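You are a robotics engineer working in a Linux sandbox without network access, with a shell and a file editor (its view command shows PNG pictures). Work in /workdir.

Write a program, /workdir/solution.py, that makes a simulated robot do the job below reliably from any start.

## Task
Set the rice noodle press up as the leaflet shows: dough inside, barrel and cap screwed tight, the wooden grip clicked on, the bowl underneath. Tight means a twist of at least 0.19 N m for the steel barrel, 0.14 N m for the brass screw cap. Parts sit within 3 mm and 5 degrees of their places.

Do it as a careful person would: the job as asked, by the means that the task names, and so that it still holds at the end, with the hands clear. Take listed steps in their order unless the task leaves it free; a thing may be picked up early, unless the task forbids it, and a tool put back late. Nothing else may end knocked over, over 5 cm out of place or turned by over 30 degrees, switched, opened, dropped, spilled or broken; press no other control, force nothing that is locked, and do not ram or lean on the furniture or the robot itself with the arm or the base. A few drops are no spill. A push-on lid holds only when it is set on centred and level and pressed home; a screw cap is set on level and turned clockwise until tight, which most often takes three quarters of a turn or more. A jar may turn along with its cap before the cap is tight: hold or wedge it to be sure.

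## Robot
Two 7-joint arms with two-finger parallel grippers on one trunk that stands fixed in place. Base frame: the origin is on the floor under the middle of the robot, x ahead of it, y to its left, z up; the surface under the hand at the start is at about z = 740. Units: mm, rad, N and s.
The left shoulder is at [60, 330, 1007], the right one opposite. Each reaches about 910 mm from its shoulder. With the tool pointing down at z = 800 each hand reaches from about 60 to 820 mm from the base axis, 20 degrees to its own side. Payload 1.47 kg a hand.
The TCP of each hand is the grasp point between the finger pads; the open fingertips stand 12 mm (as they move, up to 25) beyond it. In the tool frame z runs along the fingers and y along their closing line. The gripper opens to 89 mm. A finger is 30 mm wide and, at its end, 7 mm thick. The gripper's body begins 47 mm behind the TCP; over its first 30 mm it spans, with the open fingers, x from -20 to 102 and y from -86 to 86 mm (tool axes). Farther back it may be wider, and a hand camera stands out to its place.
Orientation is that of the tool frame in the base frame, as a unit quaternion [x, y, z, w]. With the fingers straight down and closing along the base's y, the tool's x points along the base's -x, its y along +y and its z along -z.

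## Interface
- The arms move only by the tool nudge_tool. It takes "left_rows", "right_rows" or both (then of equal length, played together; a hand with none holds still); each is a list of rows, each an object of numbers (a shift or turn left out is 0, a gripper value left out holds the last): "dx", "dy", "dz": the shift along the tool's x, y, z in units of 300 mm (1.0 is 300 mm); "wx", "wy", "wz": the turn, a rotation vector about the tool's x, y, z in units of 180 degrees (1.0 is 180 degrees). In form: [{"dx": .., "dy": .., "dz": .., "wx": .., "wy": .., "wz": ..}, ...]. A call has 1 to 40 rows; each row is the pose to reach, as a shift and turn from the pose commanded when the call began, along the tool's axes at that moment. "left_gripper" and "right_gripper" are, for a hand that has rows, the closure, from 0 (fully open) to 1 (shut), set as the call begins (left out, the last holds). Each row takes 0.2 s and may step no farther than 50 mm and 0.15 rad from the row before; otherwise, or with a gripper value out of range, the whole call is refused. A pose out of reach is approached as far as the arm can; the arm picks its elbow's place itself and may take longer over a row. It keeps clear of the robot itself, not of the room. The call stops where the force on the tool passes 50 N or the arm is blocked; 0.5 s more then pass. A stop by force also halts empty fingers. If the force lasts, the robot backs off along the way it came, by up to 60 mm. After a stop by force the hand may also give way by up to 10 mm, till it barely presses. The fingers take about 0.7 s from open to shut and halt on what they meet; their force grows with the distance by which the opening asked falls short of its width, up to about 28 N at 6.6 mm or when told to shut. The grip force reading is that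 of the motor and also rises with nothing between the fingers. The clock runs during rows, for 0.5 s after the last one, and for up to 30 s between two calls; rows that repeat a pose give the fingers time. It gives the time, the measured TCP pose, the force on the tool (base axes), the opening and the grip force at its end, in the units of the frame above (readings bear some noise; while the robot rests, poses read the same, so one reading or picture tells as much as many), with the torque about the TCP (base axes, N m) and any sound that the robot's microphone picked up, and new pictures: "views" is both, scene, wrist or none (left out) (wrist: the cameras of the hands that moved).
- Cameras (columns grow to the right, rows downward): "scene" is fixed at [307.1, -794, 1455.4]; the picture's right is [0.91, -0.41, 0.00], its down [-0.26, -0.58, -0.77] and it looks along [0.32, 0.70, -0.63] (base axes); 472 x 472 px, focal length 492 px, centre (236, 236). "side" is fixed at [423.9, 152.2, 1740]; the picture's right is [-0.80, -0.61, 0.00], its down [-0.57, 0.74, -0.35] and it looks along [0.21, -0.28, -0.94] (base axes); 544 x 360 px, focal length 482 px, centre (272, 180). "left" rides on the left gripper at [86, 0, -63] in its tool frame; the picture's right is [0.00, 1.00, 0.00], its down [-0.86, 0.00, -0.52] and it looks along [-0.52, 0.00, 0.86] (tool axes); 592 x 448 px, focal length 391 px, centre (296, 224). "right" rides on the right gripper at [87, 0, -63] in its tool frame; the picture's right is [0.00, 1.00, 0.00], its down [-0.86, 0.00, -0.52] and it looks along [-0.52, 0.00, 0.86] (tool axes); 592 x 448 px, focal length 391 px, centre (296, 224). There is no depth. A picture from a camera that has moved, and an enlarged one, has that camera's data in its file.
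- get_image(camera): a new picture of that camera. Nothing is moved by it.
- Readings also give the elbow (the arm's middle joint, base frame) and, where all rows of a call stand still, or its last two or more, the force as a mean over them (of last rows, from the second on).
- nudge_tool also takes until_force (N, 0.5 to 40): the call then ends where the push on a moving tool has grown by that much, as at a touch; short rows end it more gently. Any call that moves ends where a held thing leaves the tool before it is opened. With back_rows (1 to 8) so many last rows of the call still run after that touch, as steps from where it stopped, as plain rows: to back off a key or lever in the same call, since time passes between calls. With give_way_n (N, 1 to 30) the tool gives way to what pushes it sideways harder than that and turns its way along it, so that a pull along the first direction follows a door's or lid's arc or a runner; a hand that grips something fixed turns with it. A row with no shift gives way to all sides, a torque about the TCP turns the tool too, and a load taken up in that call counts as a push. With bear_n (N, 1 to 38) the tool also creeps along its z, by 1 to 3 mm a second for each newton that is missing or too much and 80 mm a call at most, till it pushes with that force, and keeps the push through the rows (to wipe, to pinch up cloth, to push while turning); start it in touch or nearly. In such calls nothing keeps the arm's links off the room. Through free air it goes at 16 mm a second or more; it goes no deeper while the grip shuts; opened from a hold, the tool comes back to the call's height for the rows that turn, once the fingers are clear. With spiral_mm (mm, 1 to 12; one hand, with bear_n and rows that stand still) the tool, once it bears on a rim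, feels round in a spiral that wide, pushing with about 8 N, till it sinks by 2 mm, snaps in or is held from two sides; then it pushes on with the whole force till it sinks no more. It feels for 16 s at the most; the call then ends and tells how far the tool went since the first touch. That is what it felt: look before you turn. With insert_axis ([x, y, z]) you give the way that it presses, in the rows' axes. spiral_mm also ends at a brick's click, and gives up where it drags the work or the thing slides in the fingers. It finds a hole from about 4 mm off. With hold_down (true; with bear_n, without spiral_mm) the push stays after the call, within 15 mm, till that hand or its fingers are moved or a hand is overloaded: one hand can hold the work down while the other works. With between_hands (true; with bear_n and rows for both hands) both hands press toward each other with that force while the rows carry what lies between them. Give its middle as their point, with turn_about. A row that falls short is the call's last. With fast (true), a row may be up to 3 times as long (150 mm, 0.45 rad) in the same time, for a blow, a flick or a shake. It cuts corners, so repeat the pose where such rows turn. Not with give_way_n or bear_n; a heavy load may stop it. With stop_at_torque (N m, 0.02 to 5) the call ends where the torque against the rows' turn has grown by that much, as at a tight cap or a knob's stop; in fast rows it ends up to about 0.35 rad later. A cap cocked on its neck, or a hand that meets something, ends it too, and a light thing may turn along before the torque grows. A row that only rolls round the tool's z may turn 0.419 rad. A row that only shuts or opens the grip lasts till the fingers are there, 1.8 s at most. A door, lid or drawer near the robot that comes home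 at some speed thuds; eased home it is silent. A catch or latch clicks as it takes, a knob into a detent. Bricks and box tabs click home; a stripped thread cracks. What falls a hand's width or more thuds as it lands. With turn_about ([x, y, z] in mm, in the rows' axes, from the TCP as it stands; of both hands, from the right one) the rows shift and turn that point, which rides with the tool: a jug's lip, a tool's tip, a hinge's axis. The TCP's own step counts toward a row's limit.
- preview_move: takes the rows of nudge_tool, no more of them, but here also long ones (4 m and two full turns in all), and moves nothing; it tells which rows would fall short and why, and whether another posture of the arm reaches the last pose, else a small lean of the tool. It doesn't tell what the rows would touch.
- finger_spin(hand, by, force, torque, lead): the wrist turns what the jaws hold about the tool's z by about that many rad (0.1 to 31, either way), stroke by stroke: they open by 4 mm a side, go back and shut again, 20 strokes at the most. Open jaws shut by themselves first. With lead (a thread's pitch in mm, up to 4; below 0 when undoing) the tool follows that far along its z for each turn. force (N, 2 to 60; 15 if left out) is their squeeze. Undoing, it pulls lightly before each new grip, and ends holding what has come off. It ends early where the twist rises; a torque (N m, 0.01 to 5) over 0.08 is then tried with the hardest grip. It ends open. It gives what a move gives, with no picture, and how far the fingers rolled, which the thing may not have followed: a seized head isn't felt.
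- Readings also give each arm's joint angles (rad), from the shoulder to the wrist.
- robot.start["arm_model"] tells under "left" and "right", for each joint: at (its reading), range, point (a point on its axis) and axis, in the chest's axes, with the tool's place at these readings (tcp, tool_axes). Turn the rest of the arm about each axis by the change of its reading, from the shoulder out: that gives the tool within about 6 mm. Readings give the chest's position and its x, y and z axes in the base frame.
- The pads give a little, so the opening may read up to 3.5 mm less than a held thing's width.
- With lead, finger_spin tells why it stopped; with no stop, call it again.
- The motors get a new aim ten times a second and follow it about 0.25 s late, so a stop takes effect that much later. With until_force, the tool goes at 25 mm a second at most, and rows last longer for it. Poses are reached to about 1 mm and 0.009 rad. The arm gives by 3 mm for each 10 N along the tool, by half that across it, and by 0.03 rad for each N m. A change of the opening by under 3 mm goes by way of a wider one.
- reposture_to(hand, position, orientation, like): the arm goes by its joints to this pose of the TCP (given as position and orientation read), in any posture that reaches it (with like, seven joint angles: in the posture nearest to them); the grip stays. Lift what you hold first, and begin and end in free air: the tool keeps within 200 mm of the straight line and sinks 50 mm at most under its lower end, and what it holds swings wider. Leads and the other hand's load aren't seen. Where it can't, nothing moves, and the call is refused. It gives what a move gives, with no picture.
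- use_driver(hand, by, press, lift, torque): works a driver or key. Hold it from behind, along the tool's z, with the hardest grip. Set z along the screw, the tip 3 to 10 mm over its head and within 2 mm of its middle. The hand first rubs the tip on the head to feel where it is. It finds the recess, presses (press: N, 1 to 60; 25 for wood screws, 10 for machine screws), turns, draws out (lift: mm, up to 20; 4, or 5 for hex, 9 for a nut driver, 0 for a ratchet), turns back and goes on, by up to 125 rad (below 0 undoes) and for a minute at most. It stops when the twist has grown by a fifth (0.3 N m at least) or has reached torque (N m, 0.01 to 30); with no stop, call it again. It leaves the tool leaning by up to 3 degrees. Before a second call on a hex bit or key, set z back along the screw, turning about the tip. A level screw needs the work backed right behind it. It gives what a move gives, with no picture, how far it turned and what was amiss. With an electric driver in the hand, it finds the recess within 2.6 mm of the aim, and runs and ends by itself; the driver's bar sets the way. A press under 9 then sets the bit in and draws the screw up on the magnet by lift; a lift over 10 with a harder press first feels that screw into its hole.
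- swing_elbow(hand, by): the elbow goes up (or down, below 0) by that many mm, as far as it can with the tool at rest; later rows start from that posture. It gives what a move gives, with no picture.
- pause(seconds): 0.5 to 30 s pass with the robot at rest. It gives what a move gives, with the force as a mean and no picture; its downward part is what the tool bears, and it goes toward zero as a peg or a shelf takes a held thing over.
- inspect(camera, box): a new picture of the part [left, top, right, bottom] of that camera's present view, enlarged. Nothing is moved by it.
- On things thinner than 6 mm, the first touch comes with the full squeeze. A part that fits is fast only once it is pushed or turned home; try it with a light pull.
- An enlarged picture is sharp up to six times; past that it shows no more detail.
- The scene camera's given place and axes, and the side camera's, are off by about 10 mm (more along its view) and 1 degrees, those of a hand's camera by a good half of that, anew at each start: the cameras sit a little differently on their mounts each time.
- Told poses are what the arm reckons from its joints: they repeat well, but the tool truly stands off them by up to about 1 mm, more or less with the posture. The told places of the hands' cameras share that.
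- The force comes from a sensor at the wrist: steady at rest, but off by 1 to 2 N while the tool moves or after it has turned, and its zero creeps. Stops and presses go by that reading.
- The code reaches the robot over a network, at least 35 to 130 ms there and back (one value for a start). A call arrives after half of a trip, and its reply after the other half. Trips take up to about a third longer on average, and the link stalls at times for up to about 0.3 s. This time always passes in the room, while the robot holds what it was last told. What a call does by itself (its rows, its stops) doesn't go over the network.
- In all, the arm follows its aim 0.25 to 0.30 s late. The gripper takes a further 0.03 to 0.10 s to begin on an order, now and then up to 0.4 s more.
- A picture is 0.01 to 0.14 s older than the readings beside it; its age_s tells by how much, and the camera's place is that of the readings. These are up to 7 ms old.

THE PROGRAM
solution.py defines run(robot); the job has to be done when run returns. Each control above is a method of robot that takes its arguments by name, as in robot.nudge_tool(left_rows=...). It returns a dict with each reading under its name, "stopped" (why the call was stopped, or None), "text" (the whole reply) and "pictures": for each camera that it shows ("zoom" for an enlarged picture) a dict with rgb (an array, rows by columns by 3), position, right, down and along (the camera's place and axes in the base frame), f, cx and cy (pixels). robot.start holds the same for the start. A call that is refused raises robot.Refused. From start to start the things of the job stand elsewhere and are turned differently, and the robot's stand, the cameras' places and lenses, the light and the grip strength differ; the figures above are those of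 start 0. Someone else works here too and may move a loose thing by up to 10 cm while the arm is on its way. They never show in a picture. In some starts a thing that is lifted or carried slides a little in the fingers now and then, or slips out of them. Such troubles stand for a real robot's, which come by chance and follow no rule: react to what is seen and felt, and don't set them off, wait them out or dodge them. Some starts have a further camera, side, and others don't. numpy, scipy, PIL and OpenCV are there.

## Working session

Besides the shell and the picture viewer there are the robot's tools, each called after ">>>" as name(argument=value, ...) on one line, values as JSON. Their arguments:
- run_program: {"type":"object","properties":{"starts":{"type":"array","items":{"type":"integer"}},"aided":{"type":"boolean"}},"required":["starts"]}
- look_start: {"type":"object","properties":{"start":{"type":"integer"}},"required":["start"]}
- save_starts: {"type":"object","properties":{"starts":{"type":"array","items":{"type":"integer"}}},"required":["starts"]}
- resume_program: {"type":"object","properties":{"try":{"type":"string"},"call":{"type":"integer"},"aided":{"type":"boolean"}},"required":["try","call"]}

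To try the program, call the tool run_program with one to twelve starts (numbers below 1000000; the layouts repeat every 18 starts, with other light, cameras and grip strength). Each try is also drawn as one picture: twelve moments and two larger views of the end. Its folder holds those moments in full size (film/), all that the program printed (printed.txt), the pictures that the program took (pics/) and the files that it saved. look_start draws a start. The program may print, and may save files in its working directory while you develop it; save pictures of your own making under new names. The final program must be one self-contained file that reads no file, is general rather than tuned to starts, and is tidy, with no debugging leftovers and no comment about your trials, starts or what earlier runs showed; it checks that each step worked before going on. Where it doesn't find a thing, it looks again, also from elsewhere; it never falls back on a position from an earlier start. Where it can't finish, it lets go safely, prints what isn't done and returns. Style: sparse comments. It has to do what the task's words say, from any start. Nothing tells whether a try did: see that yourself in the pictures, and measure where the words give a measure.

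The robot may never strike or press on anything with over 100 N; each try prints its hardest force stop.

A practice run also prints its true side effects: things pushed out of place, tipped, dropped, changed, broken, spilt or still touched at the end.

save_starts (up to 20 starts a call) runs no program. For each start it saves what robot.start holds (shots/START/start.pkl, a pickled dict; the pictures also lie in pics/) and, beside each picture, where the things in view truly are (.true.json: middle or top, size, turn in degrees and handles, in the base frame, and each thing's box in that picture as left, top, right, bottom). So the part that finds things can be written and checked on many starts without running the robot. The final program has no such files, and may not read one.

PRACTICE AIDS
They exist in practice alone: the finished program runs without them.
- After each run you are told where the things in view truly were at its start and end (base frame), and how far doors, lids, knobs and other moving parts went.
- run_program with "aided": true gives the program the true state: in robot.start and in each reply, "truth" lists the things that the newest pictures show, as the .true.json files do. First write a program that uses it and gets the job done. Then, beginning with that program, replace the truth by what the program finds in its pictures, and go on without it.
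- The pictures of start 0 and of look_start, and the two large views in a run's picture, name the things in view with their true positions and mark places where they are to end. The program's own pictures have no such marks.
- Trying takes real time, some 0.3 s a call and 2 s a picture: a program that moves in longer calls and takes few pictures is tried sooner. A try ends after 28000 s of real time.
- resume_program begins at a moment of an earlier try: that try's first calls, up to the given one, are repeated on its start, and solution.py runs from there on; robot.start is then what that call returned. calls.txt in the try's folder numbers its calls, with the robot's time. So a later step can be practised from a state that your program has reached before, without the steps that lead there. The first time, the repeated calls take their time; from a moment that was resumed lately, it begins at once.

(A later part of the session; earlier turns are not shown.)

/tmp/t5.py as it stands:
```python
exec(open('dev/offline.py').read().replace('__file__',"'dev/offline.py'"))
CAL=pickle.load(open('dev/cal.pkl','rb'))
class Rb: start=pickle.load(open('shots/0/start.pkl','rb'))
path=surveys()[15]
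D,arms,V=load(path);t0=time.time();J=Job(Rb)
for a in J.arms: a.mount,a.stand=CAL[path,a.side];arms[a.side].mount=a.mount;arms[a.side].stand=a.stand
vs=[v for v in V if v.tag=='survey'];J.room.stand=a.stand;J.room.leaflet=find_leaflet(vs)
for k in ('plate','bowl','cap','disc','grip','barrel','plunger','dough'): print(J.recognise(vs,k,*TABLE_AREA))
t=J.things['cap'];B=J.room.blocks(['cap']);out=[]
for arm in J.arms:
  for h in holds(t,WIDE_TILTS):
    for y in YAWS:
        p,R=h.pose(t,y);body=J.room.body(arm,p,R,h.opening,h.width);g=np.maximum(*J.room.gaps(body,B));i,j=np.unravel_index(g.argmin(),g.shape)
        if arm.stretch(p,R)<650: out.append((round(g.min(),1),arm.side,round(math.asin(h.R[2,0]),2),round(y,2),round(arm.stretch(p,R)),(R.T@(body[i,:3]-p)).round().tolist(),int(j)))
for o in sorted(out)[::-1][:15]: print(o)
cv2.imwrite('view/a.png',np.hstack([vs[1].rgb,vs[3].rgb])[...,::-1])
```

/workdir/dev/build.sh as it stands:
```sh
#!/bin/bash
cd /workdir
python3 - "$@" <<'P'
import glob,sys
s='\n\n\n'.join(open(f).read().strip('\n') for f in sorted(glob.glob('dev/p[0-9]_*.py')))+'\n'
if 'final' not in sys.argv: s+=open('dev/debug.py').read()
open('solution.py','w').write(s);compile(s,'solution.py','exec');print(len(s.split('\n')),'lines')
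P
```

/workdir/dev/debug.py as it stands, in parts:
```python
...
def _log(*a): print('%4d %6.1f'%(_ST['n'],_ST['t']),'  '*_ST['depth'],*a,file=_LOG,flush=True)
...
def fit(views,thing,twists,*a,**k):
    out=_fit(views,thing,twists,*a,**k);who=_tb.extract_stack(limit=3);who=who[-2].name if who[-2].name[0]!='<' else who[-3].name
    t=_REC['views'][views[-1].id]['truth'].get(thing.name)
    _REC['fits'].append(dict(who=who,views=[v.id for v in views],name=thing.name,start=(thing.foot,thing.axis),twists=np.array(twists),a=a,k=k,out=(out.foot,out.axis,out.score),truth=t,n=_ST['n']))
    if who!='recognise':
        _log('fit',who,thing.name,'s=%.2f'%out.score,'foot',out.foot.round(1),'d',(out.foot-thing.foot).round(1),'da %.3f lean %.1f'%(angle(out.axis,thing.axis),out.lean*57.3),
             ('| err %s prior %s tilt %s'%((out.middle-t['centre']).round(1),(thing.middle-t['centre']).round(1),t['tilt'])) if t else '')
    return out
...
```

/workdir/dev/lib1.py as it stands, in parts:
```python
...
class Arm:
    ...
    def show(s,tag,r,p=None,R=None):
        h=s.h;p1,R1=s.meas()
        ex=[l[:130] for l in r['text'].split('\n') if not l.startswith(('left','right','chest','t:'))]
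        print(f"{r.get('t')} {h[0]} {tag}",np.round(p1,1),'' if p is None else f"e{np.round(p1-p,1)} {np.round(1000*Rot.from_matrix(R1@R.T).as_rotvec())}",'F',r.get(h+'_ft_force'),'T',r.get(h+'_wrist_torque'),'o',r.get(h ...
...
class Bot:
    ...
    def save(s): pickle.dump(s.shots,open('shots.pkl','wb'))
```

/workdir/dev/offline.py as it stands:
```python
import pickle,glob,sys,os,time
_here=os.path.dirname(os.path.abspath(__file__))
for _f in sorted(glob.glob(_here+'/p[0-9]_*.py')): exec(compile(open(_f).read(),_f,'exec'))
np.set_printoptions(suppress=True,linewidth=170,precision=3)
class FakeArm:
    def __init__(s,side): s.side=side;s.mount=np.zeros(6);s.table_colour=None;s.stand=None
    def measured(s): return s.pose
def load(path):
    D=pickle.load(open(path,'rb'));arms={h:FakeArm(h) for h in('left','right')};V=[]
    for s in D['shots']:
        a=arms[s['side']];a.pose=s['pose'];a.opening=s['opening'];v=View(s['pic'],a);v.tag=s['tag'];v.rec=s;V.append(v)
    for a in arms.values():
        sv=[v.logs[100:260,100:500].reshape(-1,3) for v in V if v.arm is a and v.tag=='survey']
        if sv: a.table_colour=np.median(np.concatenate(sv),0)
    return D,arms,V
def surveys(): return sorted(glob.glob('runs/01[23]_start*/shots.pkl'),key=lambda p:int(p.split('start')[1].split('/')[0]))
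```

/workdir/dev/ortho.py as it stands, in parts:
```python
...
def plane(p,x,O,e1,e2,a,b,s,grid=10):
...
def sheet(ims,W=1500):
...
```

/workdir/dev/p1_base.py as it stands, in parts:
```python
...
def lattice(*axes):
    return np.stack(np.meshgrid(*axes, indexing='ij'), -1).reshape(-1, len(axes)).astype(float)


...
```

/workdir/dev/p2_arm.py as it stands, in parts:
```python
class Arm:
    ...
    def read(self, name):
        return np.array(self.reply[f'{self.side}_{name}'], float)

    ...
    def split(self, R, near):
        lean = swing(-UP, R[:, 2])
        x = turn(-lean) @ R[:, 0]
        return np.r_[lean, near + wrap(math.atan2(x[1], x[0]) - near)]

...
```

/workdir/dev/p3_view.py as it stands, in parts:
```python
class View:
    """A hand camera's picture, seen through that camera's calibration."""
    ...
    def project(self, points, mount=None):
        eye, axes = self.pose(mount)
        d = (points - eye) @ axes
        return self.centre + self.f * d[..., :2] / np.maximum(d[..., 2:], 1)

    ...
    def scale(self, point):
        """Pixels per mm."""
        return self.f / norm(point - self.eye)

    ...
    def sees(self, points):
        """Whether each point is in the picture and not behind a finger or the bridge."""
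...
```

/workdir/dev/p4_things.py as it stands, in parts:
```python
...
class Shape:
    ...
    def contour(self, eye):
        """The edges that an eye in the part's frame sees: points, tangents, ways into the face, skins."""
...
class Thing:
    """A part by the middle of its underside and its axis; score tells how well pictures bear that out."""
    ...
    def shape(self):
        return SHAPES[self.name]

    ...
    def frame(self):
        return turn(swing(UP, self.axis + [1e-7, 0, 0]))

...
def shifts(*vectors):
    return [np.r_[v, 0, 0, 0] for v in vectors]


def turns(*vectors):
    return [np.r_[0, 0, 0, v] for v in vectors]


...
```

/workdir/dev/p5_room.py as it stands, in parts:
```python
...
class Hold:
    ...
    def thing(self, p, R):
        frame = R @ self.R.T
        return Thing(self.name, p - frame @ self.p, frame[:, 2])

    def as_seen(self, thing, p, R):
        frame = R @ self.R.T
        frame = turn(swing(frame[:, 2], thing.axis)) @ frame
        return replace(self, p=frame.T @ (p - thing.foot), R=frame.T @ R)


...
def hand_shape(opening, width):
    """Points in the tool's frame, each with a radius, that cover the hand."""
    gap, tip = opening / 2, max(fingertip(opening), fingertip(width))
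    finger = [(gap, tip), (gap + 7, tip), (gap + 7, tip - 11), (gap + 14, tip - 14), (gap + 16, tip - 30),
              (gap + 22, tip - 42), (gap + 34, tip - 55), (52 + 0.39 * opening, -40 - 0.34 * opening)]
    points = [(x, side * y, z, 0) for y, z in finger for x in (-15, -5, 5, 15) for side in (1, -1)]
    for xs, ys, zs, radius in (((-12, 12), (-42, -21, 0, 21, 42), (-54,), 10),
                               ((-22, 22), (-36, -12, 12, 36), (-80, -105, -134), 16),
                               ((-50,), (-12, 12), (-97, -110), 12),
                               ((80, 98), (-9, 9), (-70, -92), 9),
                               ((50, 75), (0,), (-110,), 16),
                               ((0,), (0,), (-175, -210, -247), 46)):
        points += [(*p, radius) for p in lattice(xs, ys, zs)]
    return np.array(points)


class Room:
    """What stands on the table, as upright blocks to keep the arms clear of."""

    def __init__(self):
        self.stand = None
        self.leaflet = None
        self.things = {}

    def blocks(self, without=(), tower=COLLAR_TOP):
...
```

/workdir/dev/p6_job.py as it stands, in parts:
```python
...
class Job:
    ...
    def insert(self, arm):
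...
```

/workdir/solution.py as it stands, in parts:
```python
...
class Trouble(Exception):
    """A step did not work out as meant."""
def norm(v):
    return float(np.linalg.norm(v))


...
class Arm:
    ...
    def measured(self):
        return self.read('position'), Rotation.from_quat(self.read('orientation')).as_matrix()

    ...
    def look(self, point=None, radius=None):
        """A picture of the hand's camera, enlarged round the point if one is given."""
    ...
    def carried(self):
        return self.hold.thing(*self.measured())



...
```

```bash
cd /workdir; cat > /tmp/t6.py <<'E'
import sys;sys.path.insert(0,'dev')
from ortho import *
S=pickle.load(open('runs/014_start0/shots.pkl','rb'));m=pickle.load(open('dev/cal.pkl','rb'))[('runs/012_start0/shots.pkl','left')][0]
ims=[]
for i,s in enumerate(S):
    p,R=s['tool'];pic=dict(s['pic']);pic['rgb']=(255*(pic['rgb']/255)**.7).astype(np.uint8)
    if i in(0,2,4): ims.append(plane(pic,m,p,R[:,2],R[:,0] if i==0 else R[:,1],(-170,35),(-80,115) if i==0 else (-95,95),3.6))
    if i==3: ims.append(plane(pic,m,p,R[:,2],R[:,1],(-170,35),(-95,95),3.6))
    print(s['w'])
sheet(ims,1500).save('view/a.png')
E
python3 /tmp/t6.py
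```

```text
72.8
88.1
72.8
50.0
26.9
0.0
```

View /workdir/view/a.png

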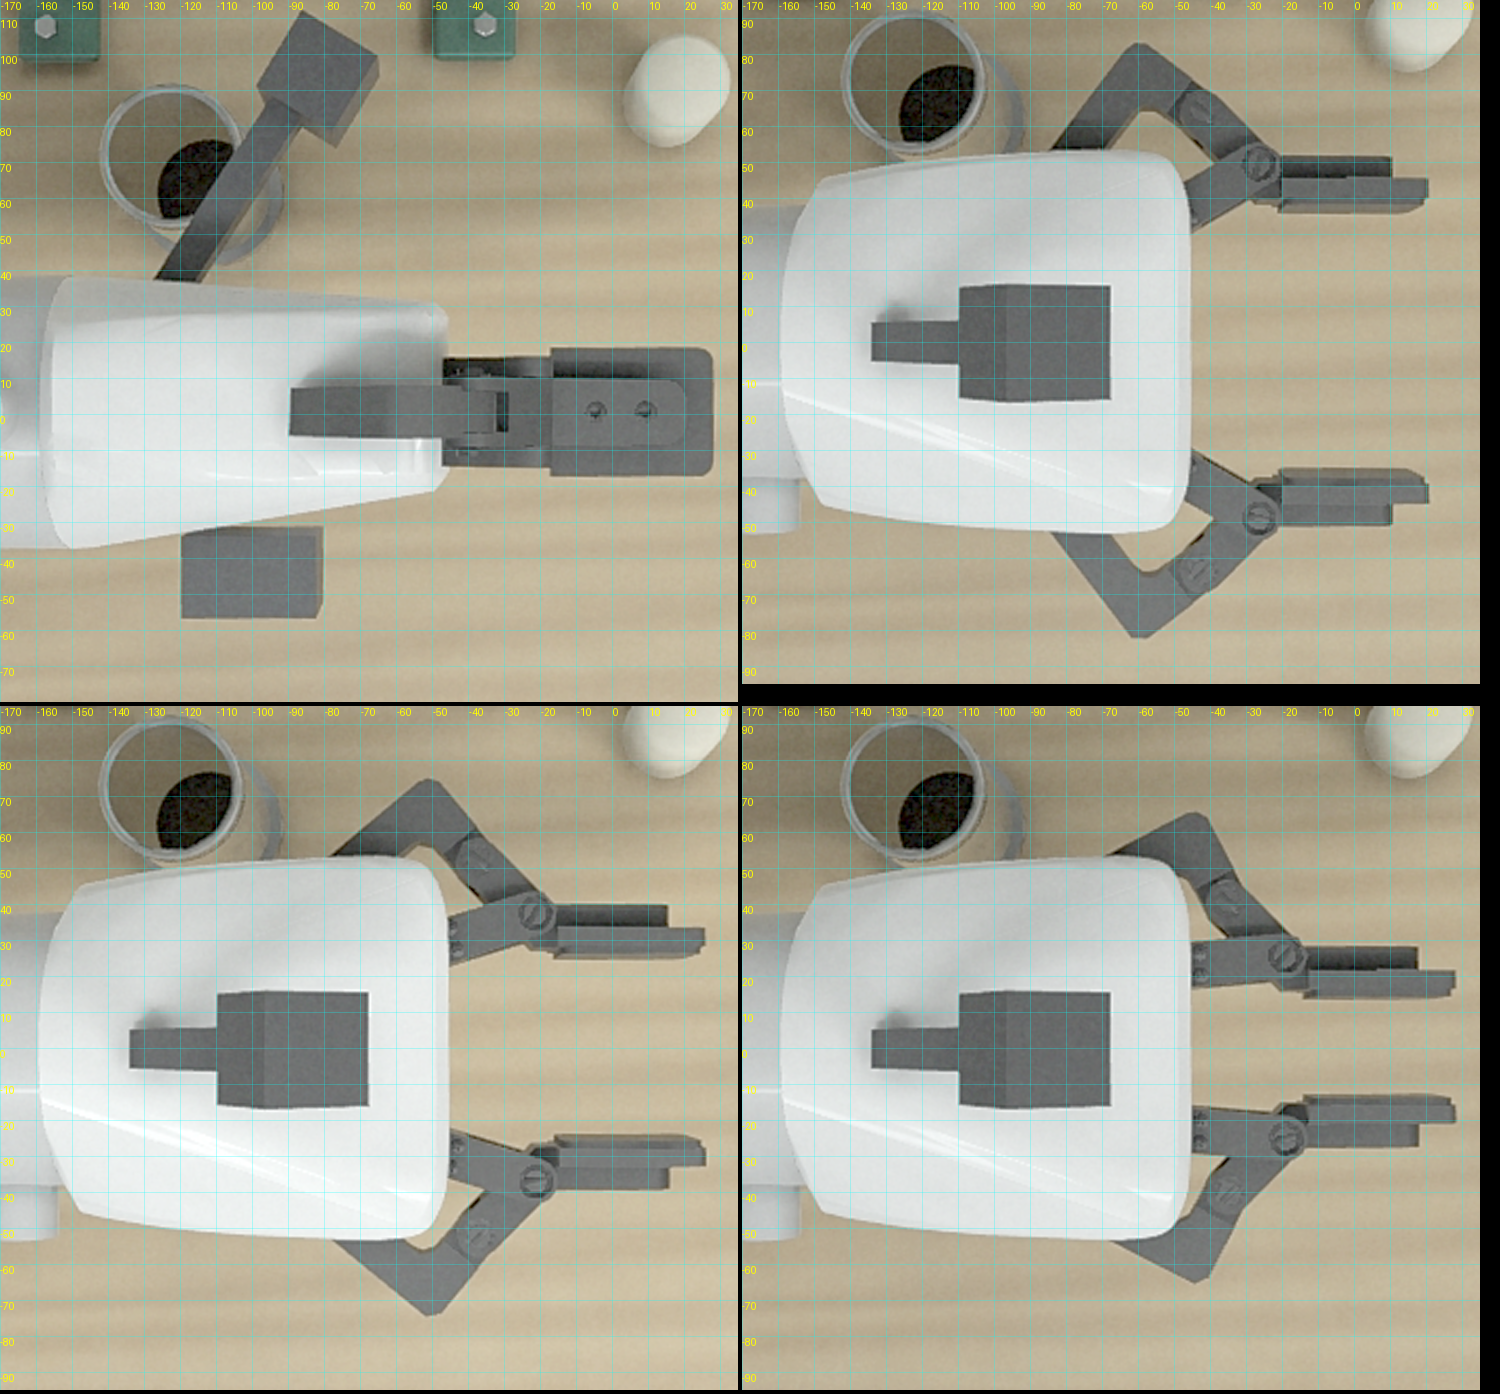

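```bash
cd /workdir; python3 - <<'E'
s=open('dev/p5_room.py').read()
old=s[s.index("    finger = [(gap, tip)"):s.index("class Room")]
new='''    knuckle = np.array([55 + 0.37 * opening, -36 - 0.33 * opening])
    link = np.linspace([gap + 16, tip - 42], knuckle, 4)
    finger = [(16, y, z) for y in (gap, gap + 7) for z in (tip, tip - 13, tip - 26, tip - 40)]
    finger += [(9, gap + 14, tip - 10), (9, gap + 14, tip - 26)] + [(8, y, z) for y, z in link]
    points = [(x * share, y * side, z, 0) for x, y, z in finger for share in (-1, 0, 1) for side in (1, -1)]
    for z, back, front, half in ((-46, -17, 27, 42), (-54, -21, 30, 52), (-72, -24, 32, 53), (-90, -27, 34, 53),
                                 (-110, -30, 36, 52), (-130, -34, 37, 50), (-150, -37, 38, 46)):
        rim = np.r_[lattice((back, front), np.linspace(4 - half, half - 4, 7)),
                    lattice(np.linspace(back + 4, front - 4, 3), (-half, half))]
        points += [(x, y, z, 0) for x, y in rim]
    for x, z, half in ((-43, -82, 18), (-56, -82, 18), (-56, -101, 18), (-56, -120, 18), (55, -103, 5),
                       (74, -77, 15), (87, -70, 15), (99, -65, 15), (111, -86, 15)):
        points += [(x, y, z, 0) for y in (-half, 0, half)]
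    return np.array(points + [(0, 0, z, 48) for z in (-195, -220, -247)])


'''
s=s.replace(old,new)
open('dev/p5_room.py','w').write(s)
E
python3 /tmp/t5.py 2>&1 | tail -15 | head -8; dev/build.sh
```

```text
(np.float64(2.0), 'right', 0.2, np.float64(0.35), 636, [-56.0, -0.0, -82.0], 2)
(np.float64(2.0), 'right', 0.2, np.float64(0.17), 638, [-56.0, 18.0, -82.0], 2)
(np.float64(2.0), 'right', 0.2, np.float64(0.0), 642, [-56.0, 0.0, -82.0], 2)
(np.float64(2.0), 'right', 0.2, np.float64(-0.17), 647, [-56.0, 18.0, -82.0], 2)
(np.float64(2.0), 'left', 0.2, np.float64(0.35), 636, [-56.0, -0.0, -82.0], 2)
(np.float64(2.0), 'left', 0.2, np.float64(0.17), 630, [-56.0, 18.0, -82.0], 2)
(np.float64(2.0), 'left', 0.2, np.float64(0.0), 626, [-56.0, 0.0, -82.0], 2)
(np.float64(2.0), 'left', 0.2, np.float64(-0.17), 623, [-56.0, 18.0, -82.0], 2)
1222 lines
```

>>> run_program(starts=[0], aided=true)

```text
start 0: the program ran to its end; ended at 120 s after 56 calls; force stops 0; side effects: none; picture: runs/015_start0/film.png
truly, at the start (base frame, mm): brass noodle disc middle [627.0, 175.0, 748.0], turned 116.0 degrees; roll of rice dough middle [578.0, 65.0, 762.0], turned -31.0 degrees; press plunger middle [763.0, -221.0, 782.0], turned 112.0 degrees; blue-rimmed rice bowl middle [719.0, -451.0, 763.0], turned 0.0 degrees; steel barrel middle [540.0, -122.0, 787.0], turned 165.0 degrees; brass screw cap middle [577.0, -393.0, 750.0], turned -145.0 degrees; wooden palm grip middle [780.0, -91.0, 759.0], turned 36.0 degrees; blue dough plate middle [684.0, 141.0, 742.0], turned -64.0 degrees
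truly, at the end (base frame, mm): brass noodle disc middle [653.0, -100.0, 837.0], turned 112.0 degrees; roll of rice dough middle [578.0, 65.0, 762.0], turned -31.0 degrees; press plunger middle [763.0, -221.0, 782.0], turned 112.0 degrees; blue-rimmed rice bowl middle [719.0, -451.0, 763.0], turned 0.0 degrees; steel barrel middle [540.0, -122.0, 787.0], turned 165.0 degrees; brass screw cap middle [577.0, -393.0, 750.0], turned -145.0 degrees; wooden palm grip middle [780.0, -91.0, 759.0], turned 36.0 degrees
Not done: the disc does not go on
t 120 calls 56
```

```bash
cd /workdir; cat runs/015_start0/log.txt; cat > dev/rv.py <<'E'
"""offline access to a run's record"""
exec(open('/workdir/dev/offline.py').read().replace('__file__',"'/workdir/dev/offline.py'"))
from PIL import Image
class Run:
    def __init__(s,path):
        s.path=path;s.rec=pickle.load(open(path+'/rec.pkl','rb'));s.cache={};s.fits=s.rec['fits']
        s.files=sorted(f for f in glob.glob(path+'/pics/*.png') if not os.path.basename(f).startswith('000'))
    def view(s,i):
        if i not in s.cache:
            r=s.rec['views'][i];a=FakeArm(r['side']);a.pose=r['tool'];a.opening=r['opening'];a.mount=r['mount'];a.table_colour=r['table'];a.stand=r['stand']
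            s.cache[i]=View(dict(r['pic'],rgb=np.array(Image.open(s.files[i]).convert('RGB'))),a);s.cache[i].truth=r['truth']
        return s.cache[i]
    def start(s,f): return Thing(f['name'],*f['start'])
    def out(s,f): return Thing(f['name'],*f['out'])
def overlay(v,things,crop=None,size=400,text=''):
    t=things[0];c=v.project(t.middle);half=crop or v.scale(t.middle)*(max(t.shape.radius,t.shape.height/2.4)+16)
    k=size/2/half;M=np.array([[k,0,size/2-k*c[0]],[0,k,size/2-k*c[1]]])
    im=cv2.warpAffine((255*(v.rgb/255)**.7).astype(np.uint8),M,(size,size),flags=cv2.INTER_CUBIC)
    for t,col in zip(things,((0,255,0),(255,0,255),(0,200,255))):
        P=t.shape.contour((v.eye-t.foot)@t.frame)[0]@t.frame.T+t.foot;P=P[v.sees(P)]
        for u in (v.project(P)-c)*k+size/2: cv2.circle(im,(int(u[0]*16),int(u[1]*16)),16,col,-1,cv2.LINE_AA,4)
    cv2.putText(im,text,(3,14),0,.45,(255,255,0),1,cv2.LINE_AA);return im
def sheet(ims,cols=4,name='view/a.png'):
    ims=list(ims)
    while len(ims)%cols: ims.append(ims[0]*0)
    cv2.imwrite(name,np.vstack([np.hstack(ims[i:i+cols]) for i in range(0,len(ims),cols)])[...,::-1])
E
cat > dev/show.py <<'E'
exec(open('/workdir/dev/rv.py').read())
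# usage: show.py run [who,..|all] [name,..|all] [from n] [to n]
A=sys.argv[1:]+['all','all','0','9999'][len(sys.argv)-2:]
ims=[]
for path in sorted(glob.glob('runs/'+A[0])):
  r=Run(path)
  for f in r.fits:
    if (f['who']!='recognise' if A[1]=='all' else f['who'] in A[1].split(',')) and (A[2]=='all' or f['name'] in A[2].split(',')) and int(A[3])<=f['n']<=int(A[4]):
        ims.append(overlay(r.view(f['views'][-1]),[r.out(f),r.start(f)],size=int(os.environ.get('S',380)),text='%s %d %s %.2f'%(path.split('_')[1][5:],f['n'],f['who'],f['out'][2])))
sheet(ims[:int(os.environ.get('N',25))],int(os.environ.get('C',5)))
E
ls runs/015_start0/pics | grep png | tail; C=4 S=450 python3 dev/show.py 015_start0
```

```text
   0    0.0  > survey
  31   77.2    > recognise [.,.,.,.] plate [330,-600] [1000,600]
  31   77.2    < recognise plate[684.  140.6 740. ]^0 s1.00
  31   77.2    > recognise [.,.,.,.] bowl [330,-600] [1000,600]
  31   77.2    < recognise bowl[ 719.2 -452.6  740. ]^0 s0.92
  31   77.2    > recognise [.,.,.,.] cap [330,-600] [1000,600]
  31   77.2    < recognise cap[ 576.6 -394.   740. ]^0 s1.00
  31   77.2    > recognise [.,.,.,.] disc [330,-600] [1000,600]
  31   77.2    < recognise disc[627.4 174.8 740. ]^0 s1.00
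  31   77.2    > recognise [.,.,.,.] grip [330,-600] [1000,600]
  31   77.2    < recognise grip[780.1 -91.4 740. ]^0 s1.00
  31   77.2    > recognise [.,.,.,.] barrel [330,-600] [1000,600]
  31   77.2    < recognise barrel[ 540.  -122.9  740. ]^0 s0.89
  31   77.2    > recognise [.,.,.,.] plunger [330,-600] [1000,600]
  31   77.2    < recognise plunger[ 763.2 -222.   740. ]^0 s0.86
  31   77.2    > recognise [.,.,.,.] dough [330,-600] [1000,600]
  31   77.2    < recognise dough[577.1  65.2 740. ]^0 s0.90
  31   77.2  left [649.89 -99.39   0.  ] [-0.38 -0.27 -7.36  0.01 -0.   -0.01]
  31   77.2  right [ 650.27 -100.62   -0.  ] [6.57 7.22 0.17 0.01 0.   0.  ]
  31   77.2  > clear_the_way
  31   77.2    > plan dough[577.1  65.2 740. ]^0 s0.90 [dough[649.9 -99.4 937. ]^0 s0.00] [0.00,0.08,0.16,0.24] 921.00
  31   77.2    < plan [R,hold(dough 0.08),0.70,dough[649.9 -99.4 937. ]^0 s0.00]
  31   77.2    > plan plunger[ 763.2 -222.   740. ]^0 s0.86 [plunger[649.9 -99.4 937. ]^0 s0.00] [0.00,0.08,0.16,0.24] 921.00
  31   77.2    < plan [R,hold(plunger 0.16),0.17,plunger[649.9 -99.4 937. ]^0 s0.00]
  31   77.2    > plan cap[ 576.6 -394.   740. ]^0 s1.00 [cap[649.9 -99.4 987. ]^0 s0.00] [0.00,0.08,0.16,0.24] 971.00
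  31   77.2    < plan [R,hold(cap 0.08),-0.17,cap[649.9 -99.4 987. ]^0 s0.00]
  31   77.2    > plan grip[780.1 -91.4 740. ]^0 s1.00 [grip[649.9 -99.4 987. ]^0 s0.00] [0.00,0.08,0.16,0.24] 971.00
  31   77.2    < plan [R,hold(grip 0.40),1.05,grip[649.9 -99.4 987. ]^0 s0.00]
  31   77.2  > fit_part disc
  31   77.2    > plan disc[627.4 174.8 740. ]^0 s1.00 [disc[649.9 -99.4 849. ]^0 s0.00] [0.00,0.08,0.16,0.24]
  31   77.2    < plan [L,hold(disc 0.32),-0.52,disc[649.9 -99.4 849. ]^0 s0.00]
  31   77.2    > pick L hold(disc 0.32) -0.52
  33   86.5      fit pick disc s=0.77 foot [626.8 175.4 740. ] d [-0.6  0.6  0. ] da 0.000 lean 0.0 | err [-0.2  0.4  0. ] prior [ 0.4 -0.2  0. ] tilt 0
  37   90.6      fit pick disc s=0.80 foot [626.8 175.4 740. ] d [0. 0. 0.] da 0.000 lean 0.0 | err [-0.2  0.4  0. ] prior [-0.2  0.4  0. ] tilt 0
  38   92.3    < pick True
  38   92.3    > insert L
  38   92.3      > bring L disc[649.9 -99.4 849. ]^0 s0.00 R
  39   96.0      < bring -0.70
  40   96.0      fit regauge disc s=0.91 foot [646.9 -97.4 843.7] d [-2.8  2.4 -4.8] da 0.084 lean 5.0 | err [-3.7  3.  -4.3] prior [-0.4  0.2  0.5] tilt 0
  42  100.5      stop: stopped in row 12 (left hand): the force on the tool changed by as much as was asked; the commanded pose now lies on the row's line, as far along as the tool got  [650.1, -99.3, 864.1] [0.1, -0.4, 0.4] 41.7
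  43  100.5      fit regauge disc s=0.93 foot [ 651.5 -100.4  830.9] d [ 0.7 -0.6  0.9] da 0.050 lean 2.5 | err [-3.2  2.4 -3.1] prior [-4.3  3.3 -4. ] tilt 4
  45  101.9      fit regauge disc s=0.90 foot [650.  -99.1 848.8] d [ 0.2 -0.1 -0.1] da 0.006 lean 0.4 | err [-4.   2.9 -4.2] prior [-4.2  3.  -4.1] tilt 5
  47  106.3      stop: stopped in row 12 (left hand): the force on the tool changed by as much as was asked; the commanded pose now lies on the row's line, as far along as the tool got  [649.7, -99.4, 864.5] [0.2, 0.0, 0.3] 41.7
  48  106.3      fit regauge disc s=0.89 foot [ 650.5 -100.   830.5] d [ 0.3 -0.2  0.1] da 0.012 lean 0.6 | err [-3.4  2.9 -4.5] prior [-3.8  3.2 -4.6] tilt 5
  50  107.7      fit regauge disc s=0.86 foot [ 650.2 -100.4  849.7] d [ 0.9 -0.7  1.2] da 0.050 lean 2.8 | err [-4.1  2.9 -3.3] prior [-4.7  3.3 -4.5] tilt 5
  52  112.1      stop: stopped in row 12 (left hand): the force on the tool changed by as much as was asked; the commanded pose now lies on the row's line, as far along as the tool got  [650.3, -99.8, 864.1] [0.2, -0.1, 0.1] 41.7
  53  112.1      fit regauge disc s=0.90 foot [ 651.3 -100.6  830.4] d [ 0.4 -0.3  0.4] da 0.012 lean 0.9 | err [-3.8  2.5 -3.6] prior [-4.2  2.8 -4. ] tilt 4
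  54  113.5    ! insert the disc does not go on
  54  113.5  ! fit_part the disc does not go on
039_left.png
041_left.png
044_zoom.png
048_left.png
052_left.png
056_left.png
058_left.png
062_left.png
064_left.png
068_left.png
```

View /workdir/view/a.png

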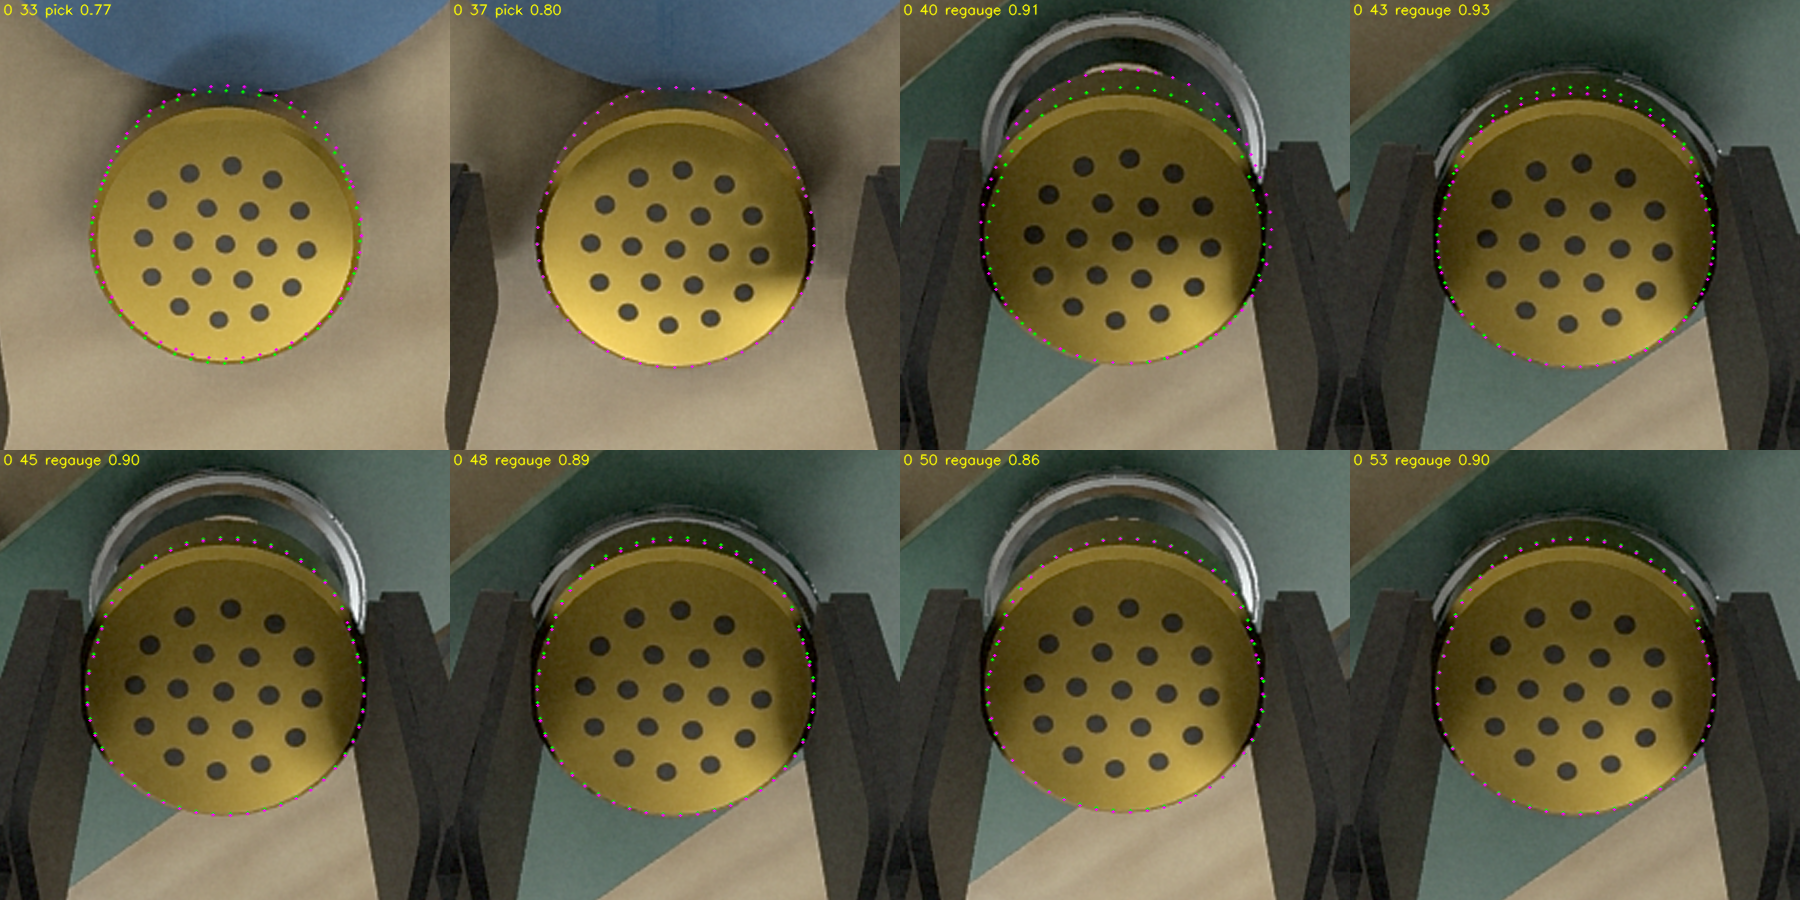

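```bash
cd /workdir; cat > dev/collect.py <<'E'
def _regauge(self,arm):
    thing,(p,R)=arm.carried(),arm.measured()
    if abs(arm.opening-arm.hold.width)>5: raise Trouble(f'the {thing.name} has left the fingers')
    v=arm.look()
    def regauge(): return fit([v],thing,shifts(6*R[:,0],6*R[:,2])+turns(0.15*R[:,1]),stiffness=0.04)
    regauge();t=_REC['views'][v.id]['truth'].get(thing.name)
    if t and norm(thing.middle-t['centre'])>2.6:
        _log('SLID',(np.array(t['centre'])-thing.middle).round(1),t['tilt']);d=np.array(t['centre'])-thing.middle
        arm.hold=arm.hold.as_seen(replace(thing,foot=thing.foot+d-R[:,1]*(d@R[:,1])),p,R)
    return arm.carried()
Job.regauge=_regauge
E
dev/build.sh; cat dev/collect.py >> solution.py
```

```text
1222 lines
```

>>> run_program(starts=[0,1,2,3,4,5], aided=true)

```text
start 0: the program ran to its end; ended at 466 s after 195 calls; force stops 0; side effects: none; picture: runs/016_start0/film.png
truly, at the start (base frame, mm): brass noodle disc middle [627.0, 175.0, 748.0], turned 116.0 degrees; roll of rice dough middle [578.0, 65.0, 762.0], turned -31.0 degrees; press plunger middle [763.0, -221.0, 782.0], turned 112.0 degrees; blue-rimmed rice bowl middle [719.0, -451.0, 763.0], turned 0.0 degrees; steel barrel middle [540.0, -122.0, 787.0], turned 165.0 degrees; brass screw cap middle [577.0, -393.0, 750.0], turned -145.0 degrees; wooden palm grip middle [780.0, -91.0, 759.0], turned 36.0 degrees; blue dough plate middle [684.0, 141.0, 742.0], turned -64.0 degrees
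truly, at the end (base frame, mm): brass noodle disc middle [650.0, -99.0, 833.0], turned 108.0 degrees; roll of rice dough middle [651.0, -100.0, 863.0], turned -53.0 degrees; press plunger middle [651.0, -100.0, 928.0], turned 122.0 degrees; blue-rimmed rice bowl middle [650.0, -100.0, 763.0], turned 28.0 degrees; steel barrel middle [650.0, -100.0, 873.0], turned 165.0 degrees; brass screw cap middle [650.0, -100.0, 919.0], turned -115.0 degrees; wooden palm grip middle [651.0, -100.0, 978.0], turned -4.0 degrees
t 466 calls 195

start 1: the program ran to its end; ended at 443 s after 195 calls; force stops 0; side effects: none; picture: runs/016_start1/film.png
truly, at the start (base frame, mm): brass noodle disc middle [602.0, 242.0, 748.0], turned -72.0 degrees; roll of rice dough middle [730.0, 234.0, 767.0], turned 62.0 degrees; press plunger middle [554.0, -176.0, 782.0], turned 103.0 degrees; blue-rimmed rice bowl middle [579.0, -435.0, 763.0], turned -19.0 degrees; steel barrel middle [714.0, 20.0, 787.0], turned -141.0 degrees; brass screw cap middle [635.0, -170.0, 750.0], turned -151.0 degrees; wooden palm grip middle [758.0, -81.0, 759.0], turned 15.0 degrees
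truly, at the end (base frame, mm): brass noodle disc middle [650.0, 1.0, 833.0], turned -90.0 degrees; roll of rice dough middle [650.0, 0.0, 863.0], turned 45.0 degrees; press plunger middle [651.0, 1.0, 928.0], turned 113.0 degrees; blue-rimmed rice bowl middle [650.0, 1.0, 763.0], turned 27.0 degrees; steel barrel middle [650.0, 0.0, 873.0], turned -172.0 degrees; brass screw cap middle [650.0, 0.0, 919.0], turned -139.0 degrees; wooden palm grip middle [651.0, 1.0, 978.0], turned 25.0 degrees
t 443 calls 195

start 2: the program ran to its end; ended at 305 s after 115 calls; force stops 0; side effects: none; picture: runs/016_start2/film.png
truly, at the start (base frame, mm): brass noodle disc middle [461.0, 244.0, 748.0], turned 25.0 degrees; roll of rice dough middle [642.0, 142.0, 758.0], turned -178.0 degrees; press plunger middle [524.0, -118.0, 782.0], turned -159.0 degrees; blue-rimmed rice bowl middle [624.0, -447.0, 763.0], turned -151.0 degrees; steel barrel middle [691.0, 334.0, 787.0], turned 164.0 degrees; brass screw cap middle [596.0, -263.0, 750.0], turned -106.0 degrees; wooden palm grip middle [917.0, -286.0, 759.0], turned -123.0 degrees; blue dough plate middle [638.0, 228.0, 742.0], turned -99.0 degrees
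truly, at the end (base frame, mm): brass noodle disc middle [650.0, 0.0, 833.0], turned 3.0 degrees; roll of rice dough middle [500.0, 119.0, 762.0], turned 27.0 degrees; press plunger middle [524.0, -118.0, 782.0], turned -159.0 degrees; blue-rimmed rice bowl middle [624.0, -447.0, 763.0], turned -151.0 degrees; steel barrel middle [650.0, 0.0, 873.0], turned 134.0 degrees; brass screw cap middle [596.0, -263.0, 750.0], turned -106.0 degrees; wooden palm grip middle [498.0, 0.0, 759.0], turned -109.0 degrees
Not done: the right arm did not get there (None)
t 305 calls 115

start 3: the program ran to its end; ended at 462 s after 197 calls; force stops 0; side effects: none; picture: runs/016_start3/film.png
truly, at the start (base frame, mm): brass noodle disc middle [624.0, 123.0, 748.0], turned 127.0 degrees; roll of rice dough middle [774.0, 199.0, 765.0], turned 97.0 degrees; press plunger middle [579.0, -39.0, 782.0], turned -41.0 degrees; blue-rimmed rice bowl middle [711.0, -368.0, 763.0], turned 12.0 degrees; steel barrel middle [755.0, 60.0, 787.0], turned 100.0 degrees; brass screw cap middle [624.0, -233.0, 750.0], turned -109.0 degrees; wooden palm grip middle [480.0, -19.0, 759.0], turned 47.0 degrees
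truly, at the end (base frame, mm): brass noodle disc middle [650.0, -49.0, 833.0], turned 115.0 degrees; roll of rice dough middle [652.0, -49.0, 863.0], turned 74.0 degrees; press plunger middle [651.0, -49.0, 928.0], turned -61.0 degrees; blue-rimmed rice bowl middle [650.0, -50.0, 763.0], turned 50.0 degrees; steel barrel middle [650.0, -50.0, 873.0], turned 91.0 degrees; brass screw cap middle [650.0, -50.0, 919.0], turned -89.0 degrees; wooden palm grip middle [651.0, -49.0, 978.0], turned 37.0 degrees
t 462 calls 197

start 4: the program ran to its end; ended at 482 s after 204 calls; force stops 0; side effects: none; picture: runs/016_start4/film.png
truly, at the start (base frame, mm): brass noodle disc middle [754.0, 9.0, 748.0], turned 159.0 degrees; roll of rice dough middle [736.0, -77.0, 762.0], turned 82.0 degrees; press plunger middle [704.0, -304.0, 782.0], turned 88.0 degrees; blue-rimmed rice bowl middle [774.0, -421.0, 763.0], turned 125.0 degrees; steel barrel middle [661.0, 216.0, 787.0], turned 179.0 degrees; brass screw cap middle [547.0, -321.0, 750.0], turned -87.0 degrees; wooden palm grip middle [766.0, -228.0, 759.0], turned -96.0 degrees
truly, at the end (base frame, mm): brass noodle disc middle [649.0, -100.0, 833.0], turned 129.0 degrees; roll of rice dough middle [650.0, -100.0, 863.0], turned 94.0 degrees; press plunger middle [651.0, -100.0, 928.0], turned 108.0 degrees; blue-rimmed rice bowl middle [649.0, -99.0, 763.0], turned 155.0 degrees; steel barrel middle [650.0, -100.0, 873.0], turned 149.0 degrees; brass screw cap middle [650.0, -100.0, 919.0], turned -68.0 degrees; wooden palm grip middle [651.0, -100.0, 978.0], turned -86.0 degrees
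t 482 calls 204

start 5: the program ran to its end; ended at 104 s after 43 calls; force stops 0; side effects: none; picture: runs/016_start5/film.png
truly, at the start (base frame, mm): brass noodle disc middle [582.0, 225.0, 748.0], turned 52.0 degrees; roll of rice dough middle [751.0, 111.0, 762.0], turned -161.0 degrees; press plunger middle [711.0, 19.0, 782.0], turned 146.0 degrees; blue-rimmed rice bowl middle [506.0, -373.0, 763.0], turned -175.0 degrees; steel barrel middle [696.0, 339.0, 787.0], turned 20.0 degrees; brass screw cap middle [539.0, -90.0, 750.0], turned 177.0 degrees; wooden palm grip middle [689.0, -192.0, 759.0], turned 129.0 degrees; blue dough plate middle [730.0, 210.0, 742.0], turned -90.0 degrees
truly, at the end (base frame, mm): brass noodle disc middle [582.0, 225.0, 748.0], turned 52.0 degrees; roll of rice dough middle [751.0, 111.0, 762.0], turned -161.0 degrees; press plunger middle [710.0, 20.0, 782.0], turned 134.0 degrees; blue-rimmed rice bowl middle [506.0, -373.0, 763.0], turned -175.0 degrees; steel barrel middle [696.0, 339.0, 787.0], turned 20.0 degrees; brass screw cap middle [539.0, -90.0, 750.0], turned 177.0 degrees; wooden palm grip middle [689.0, -192.0, 759.0], turned 129.0 degrees
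Not done: the left arm did not get there (stopped in row 8 (left hand): the held thing left the tool; the commanded pose is now the measured one)
t 104 calls 43
```

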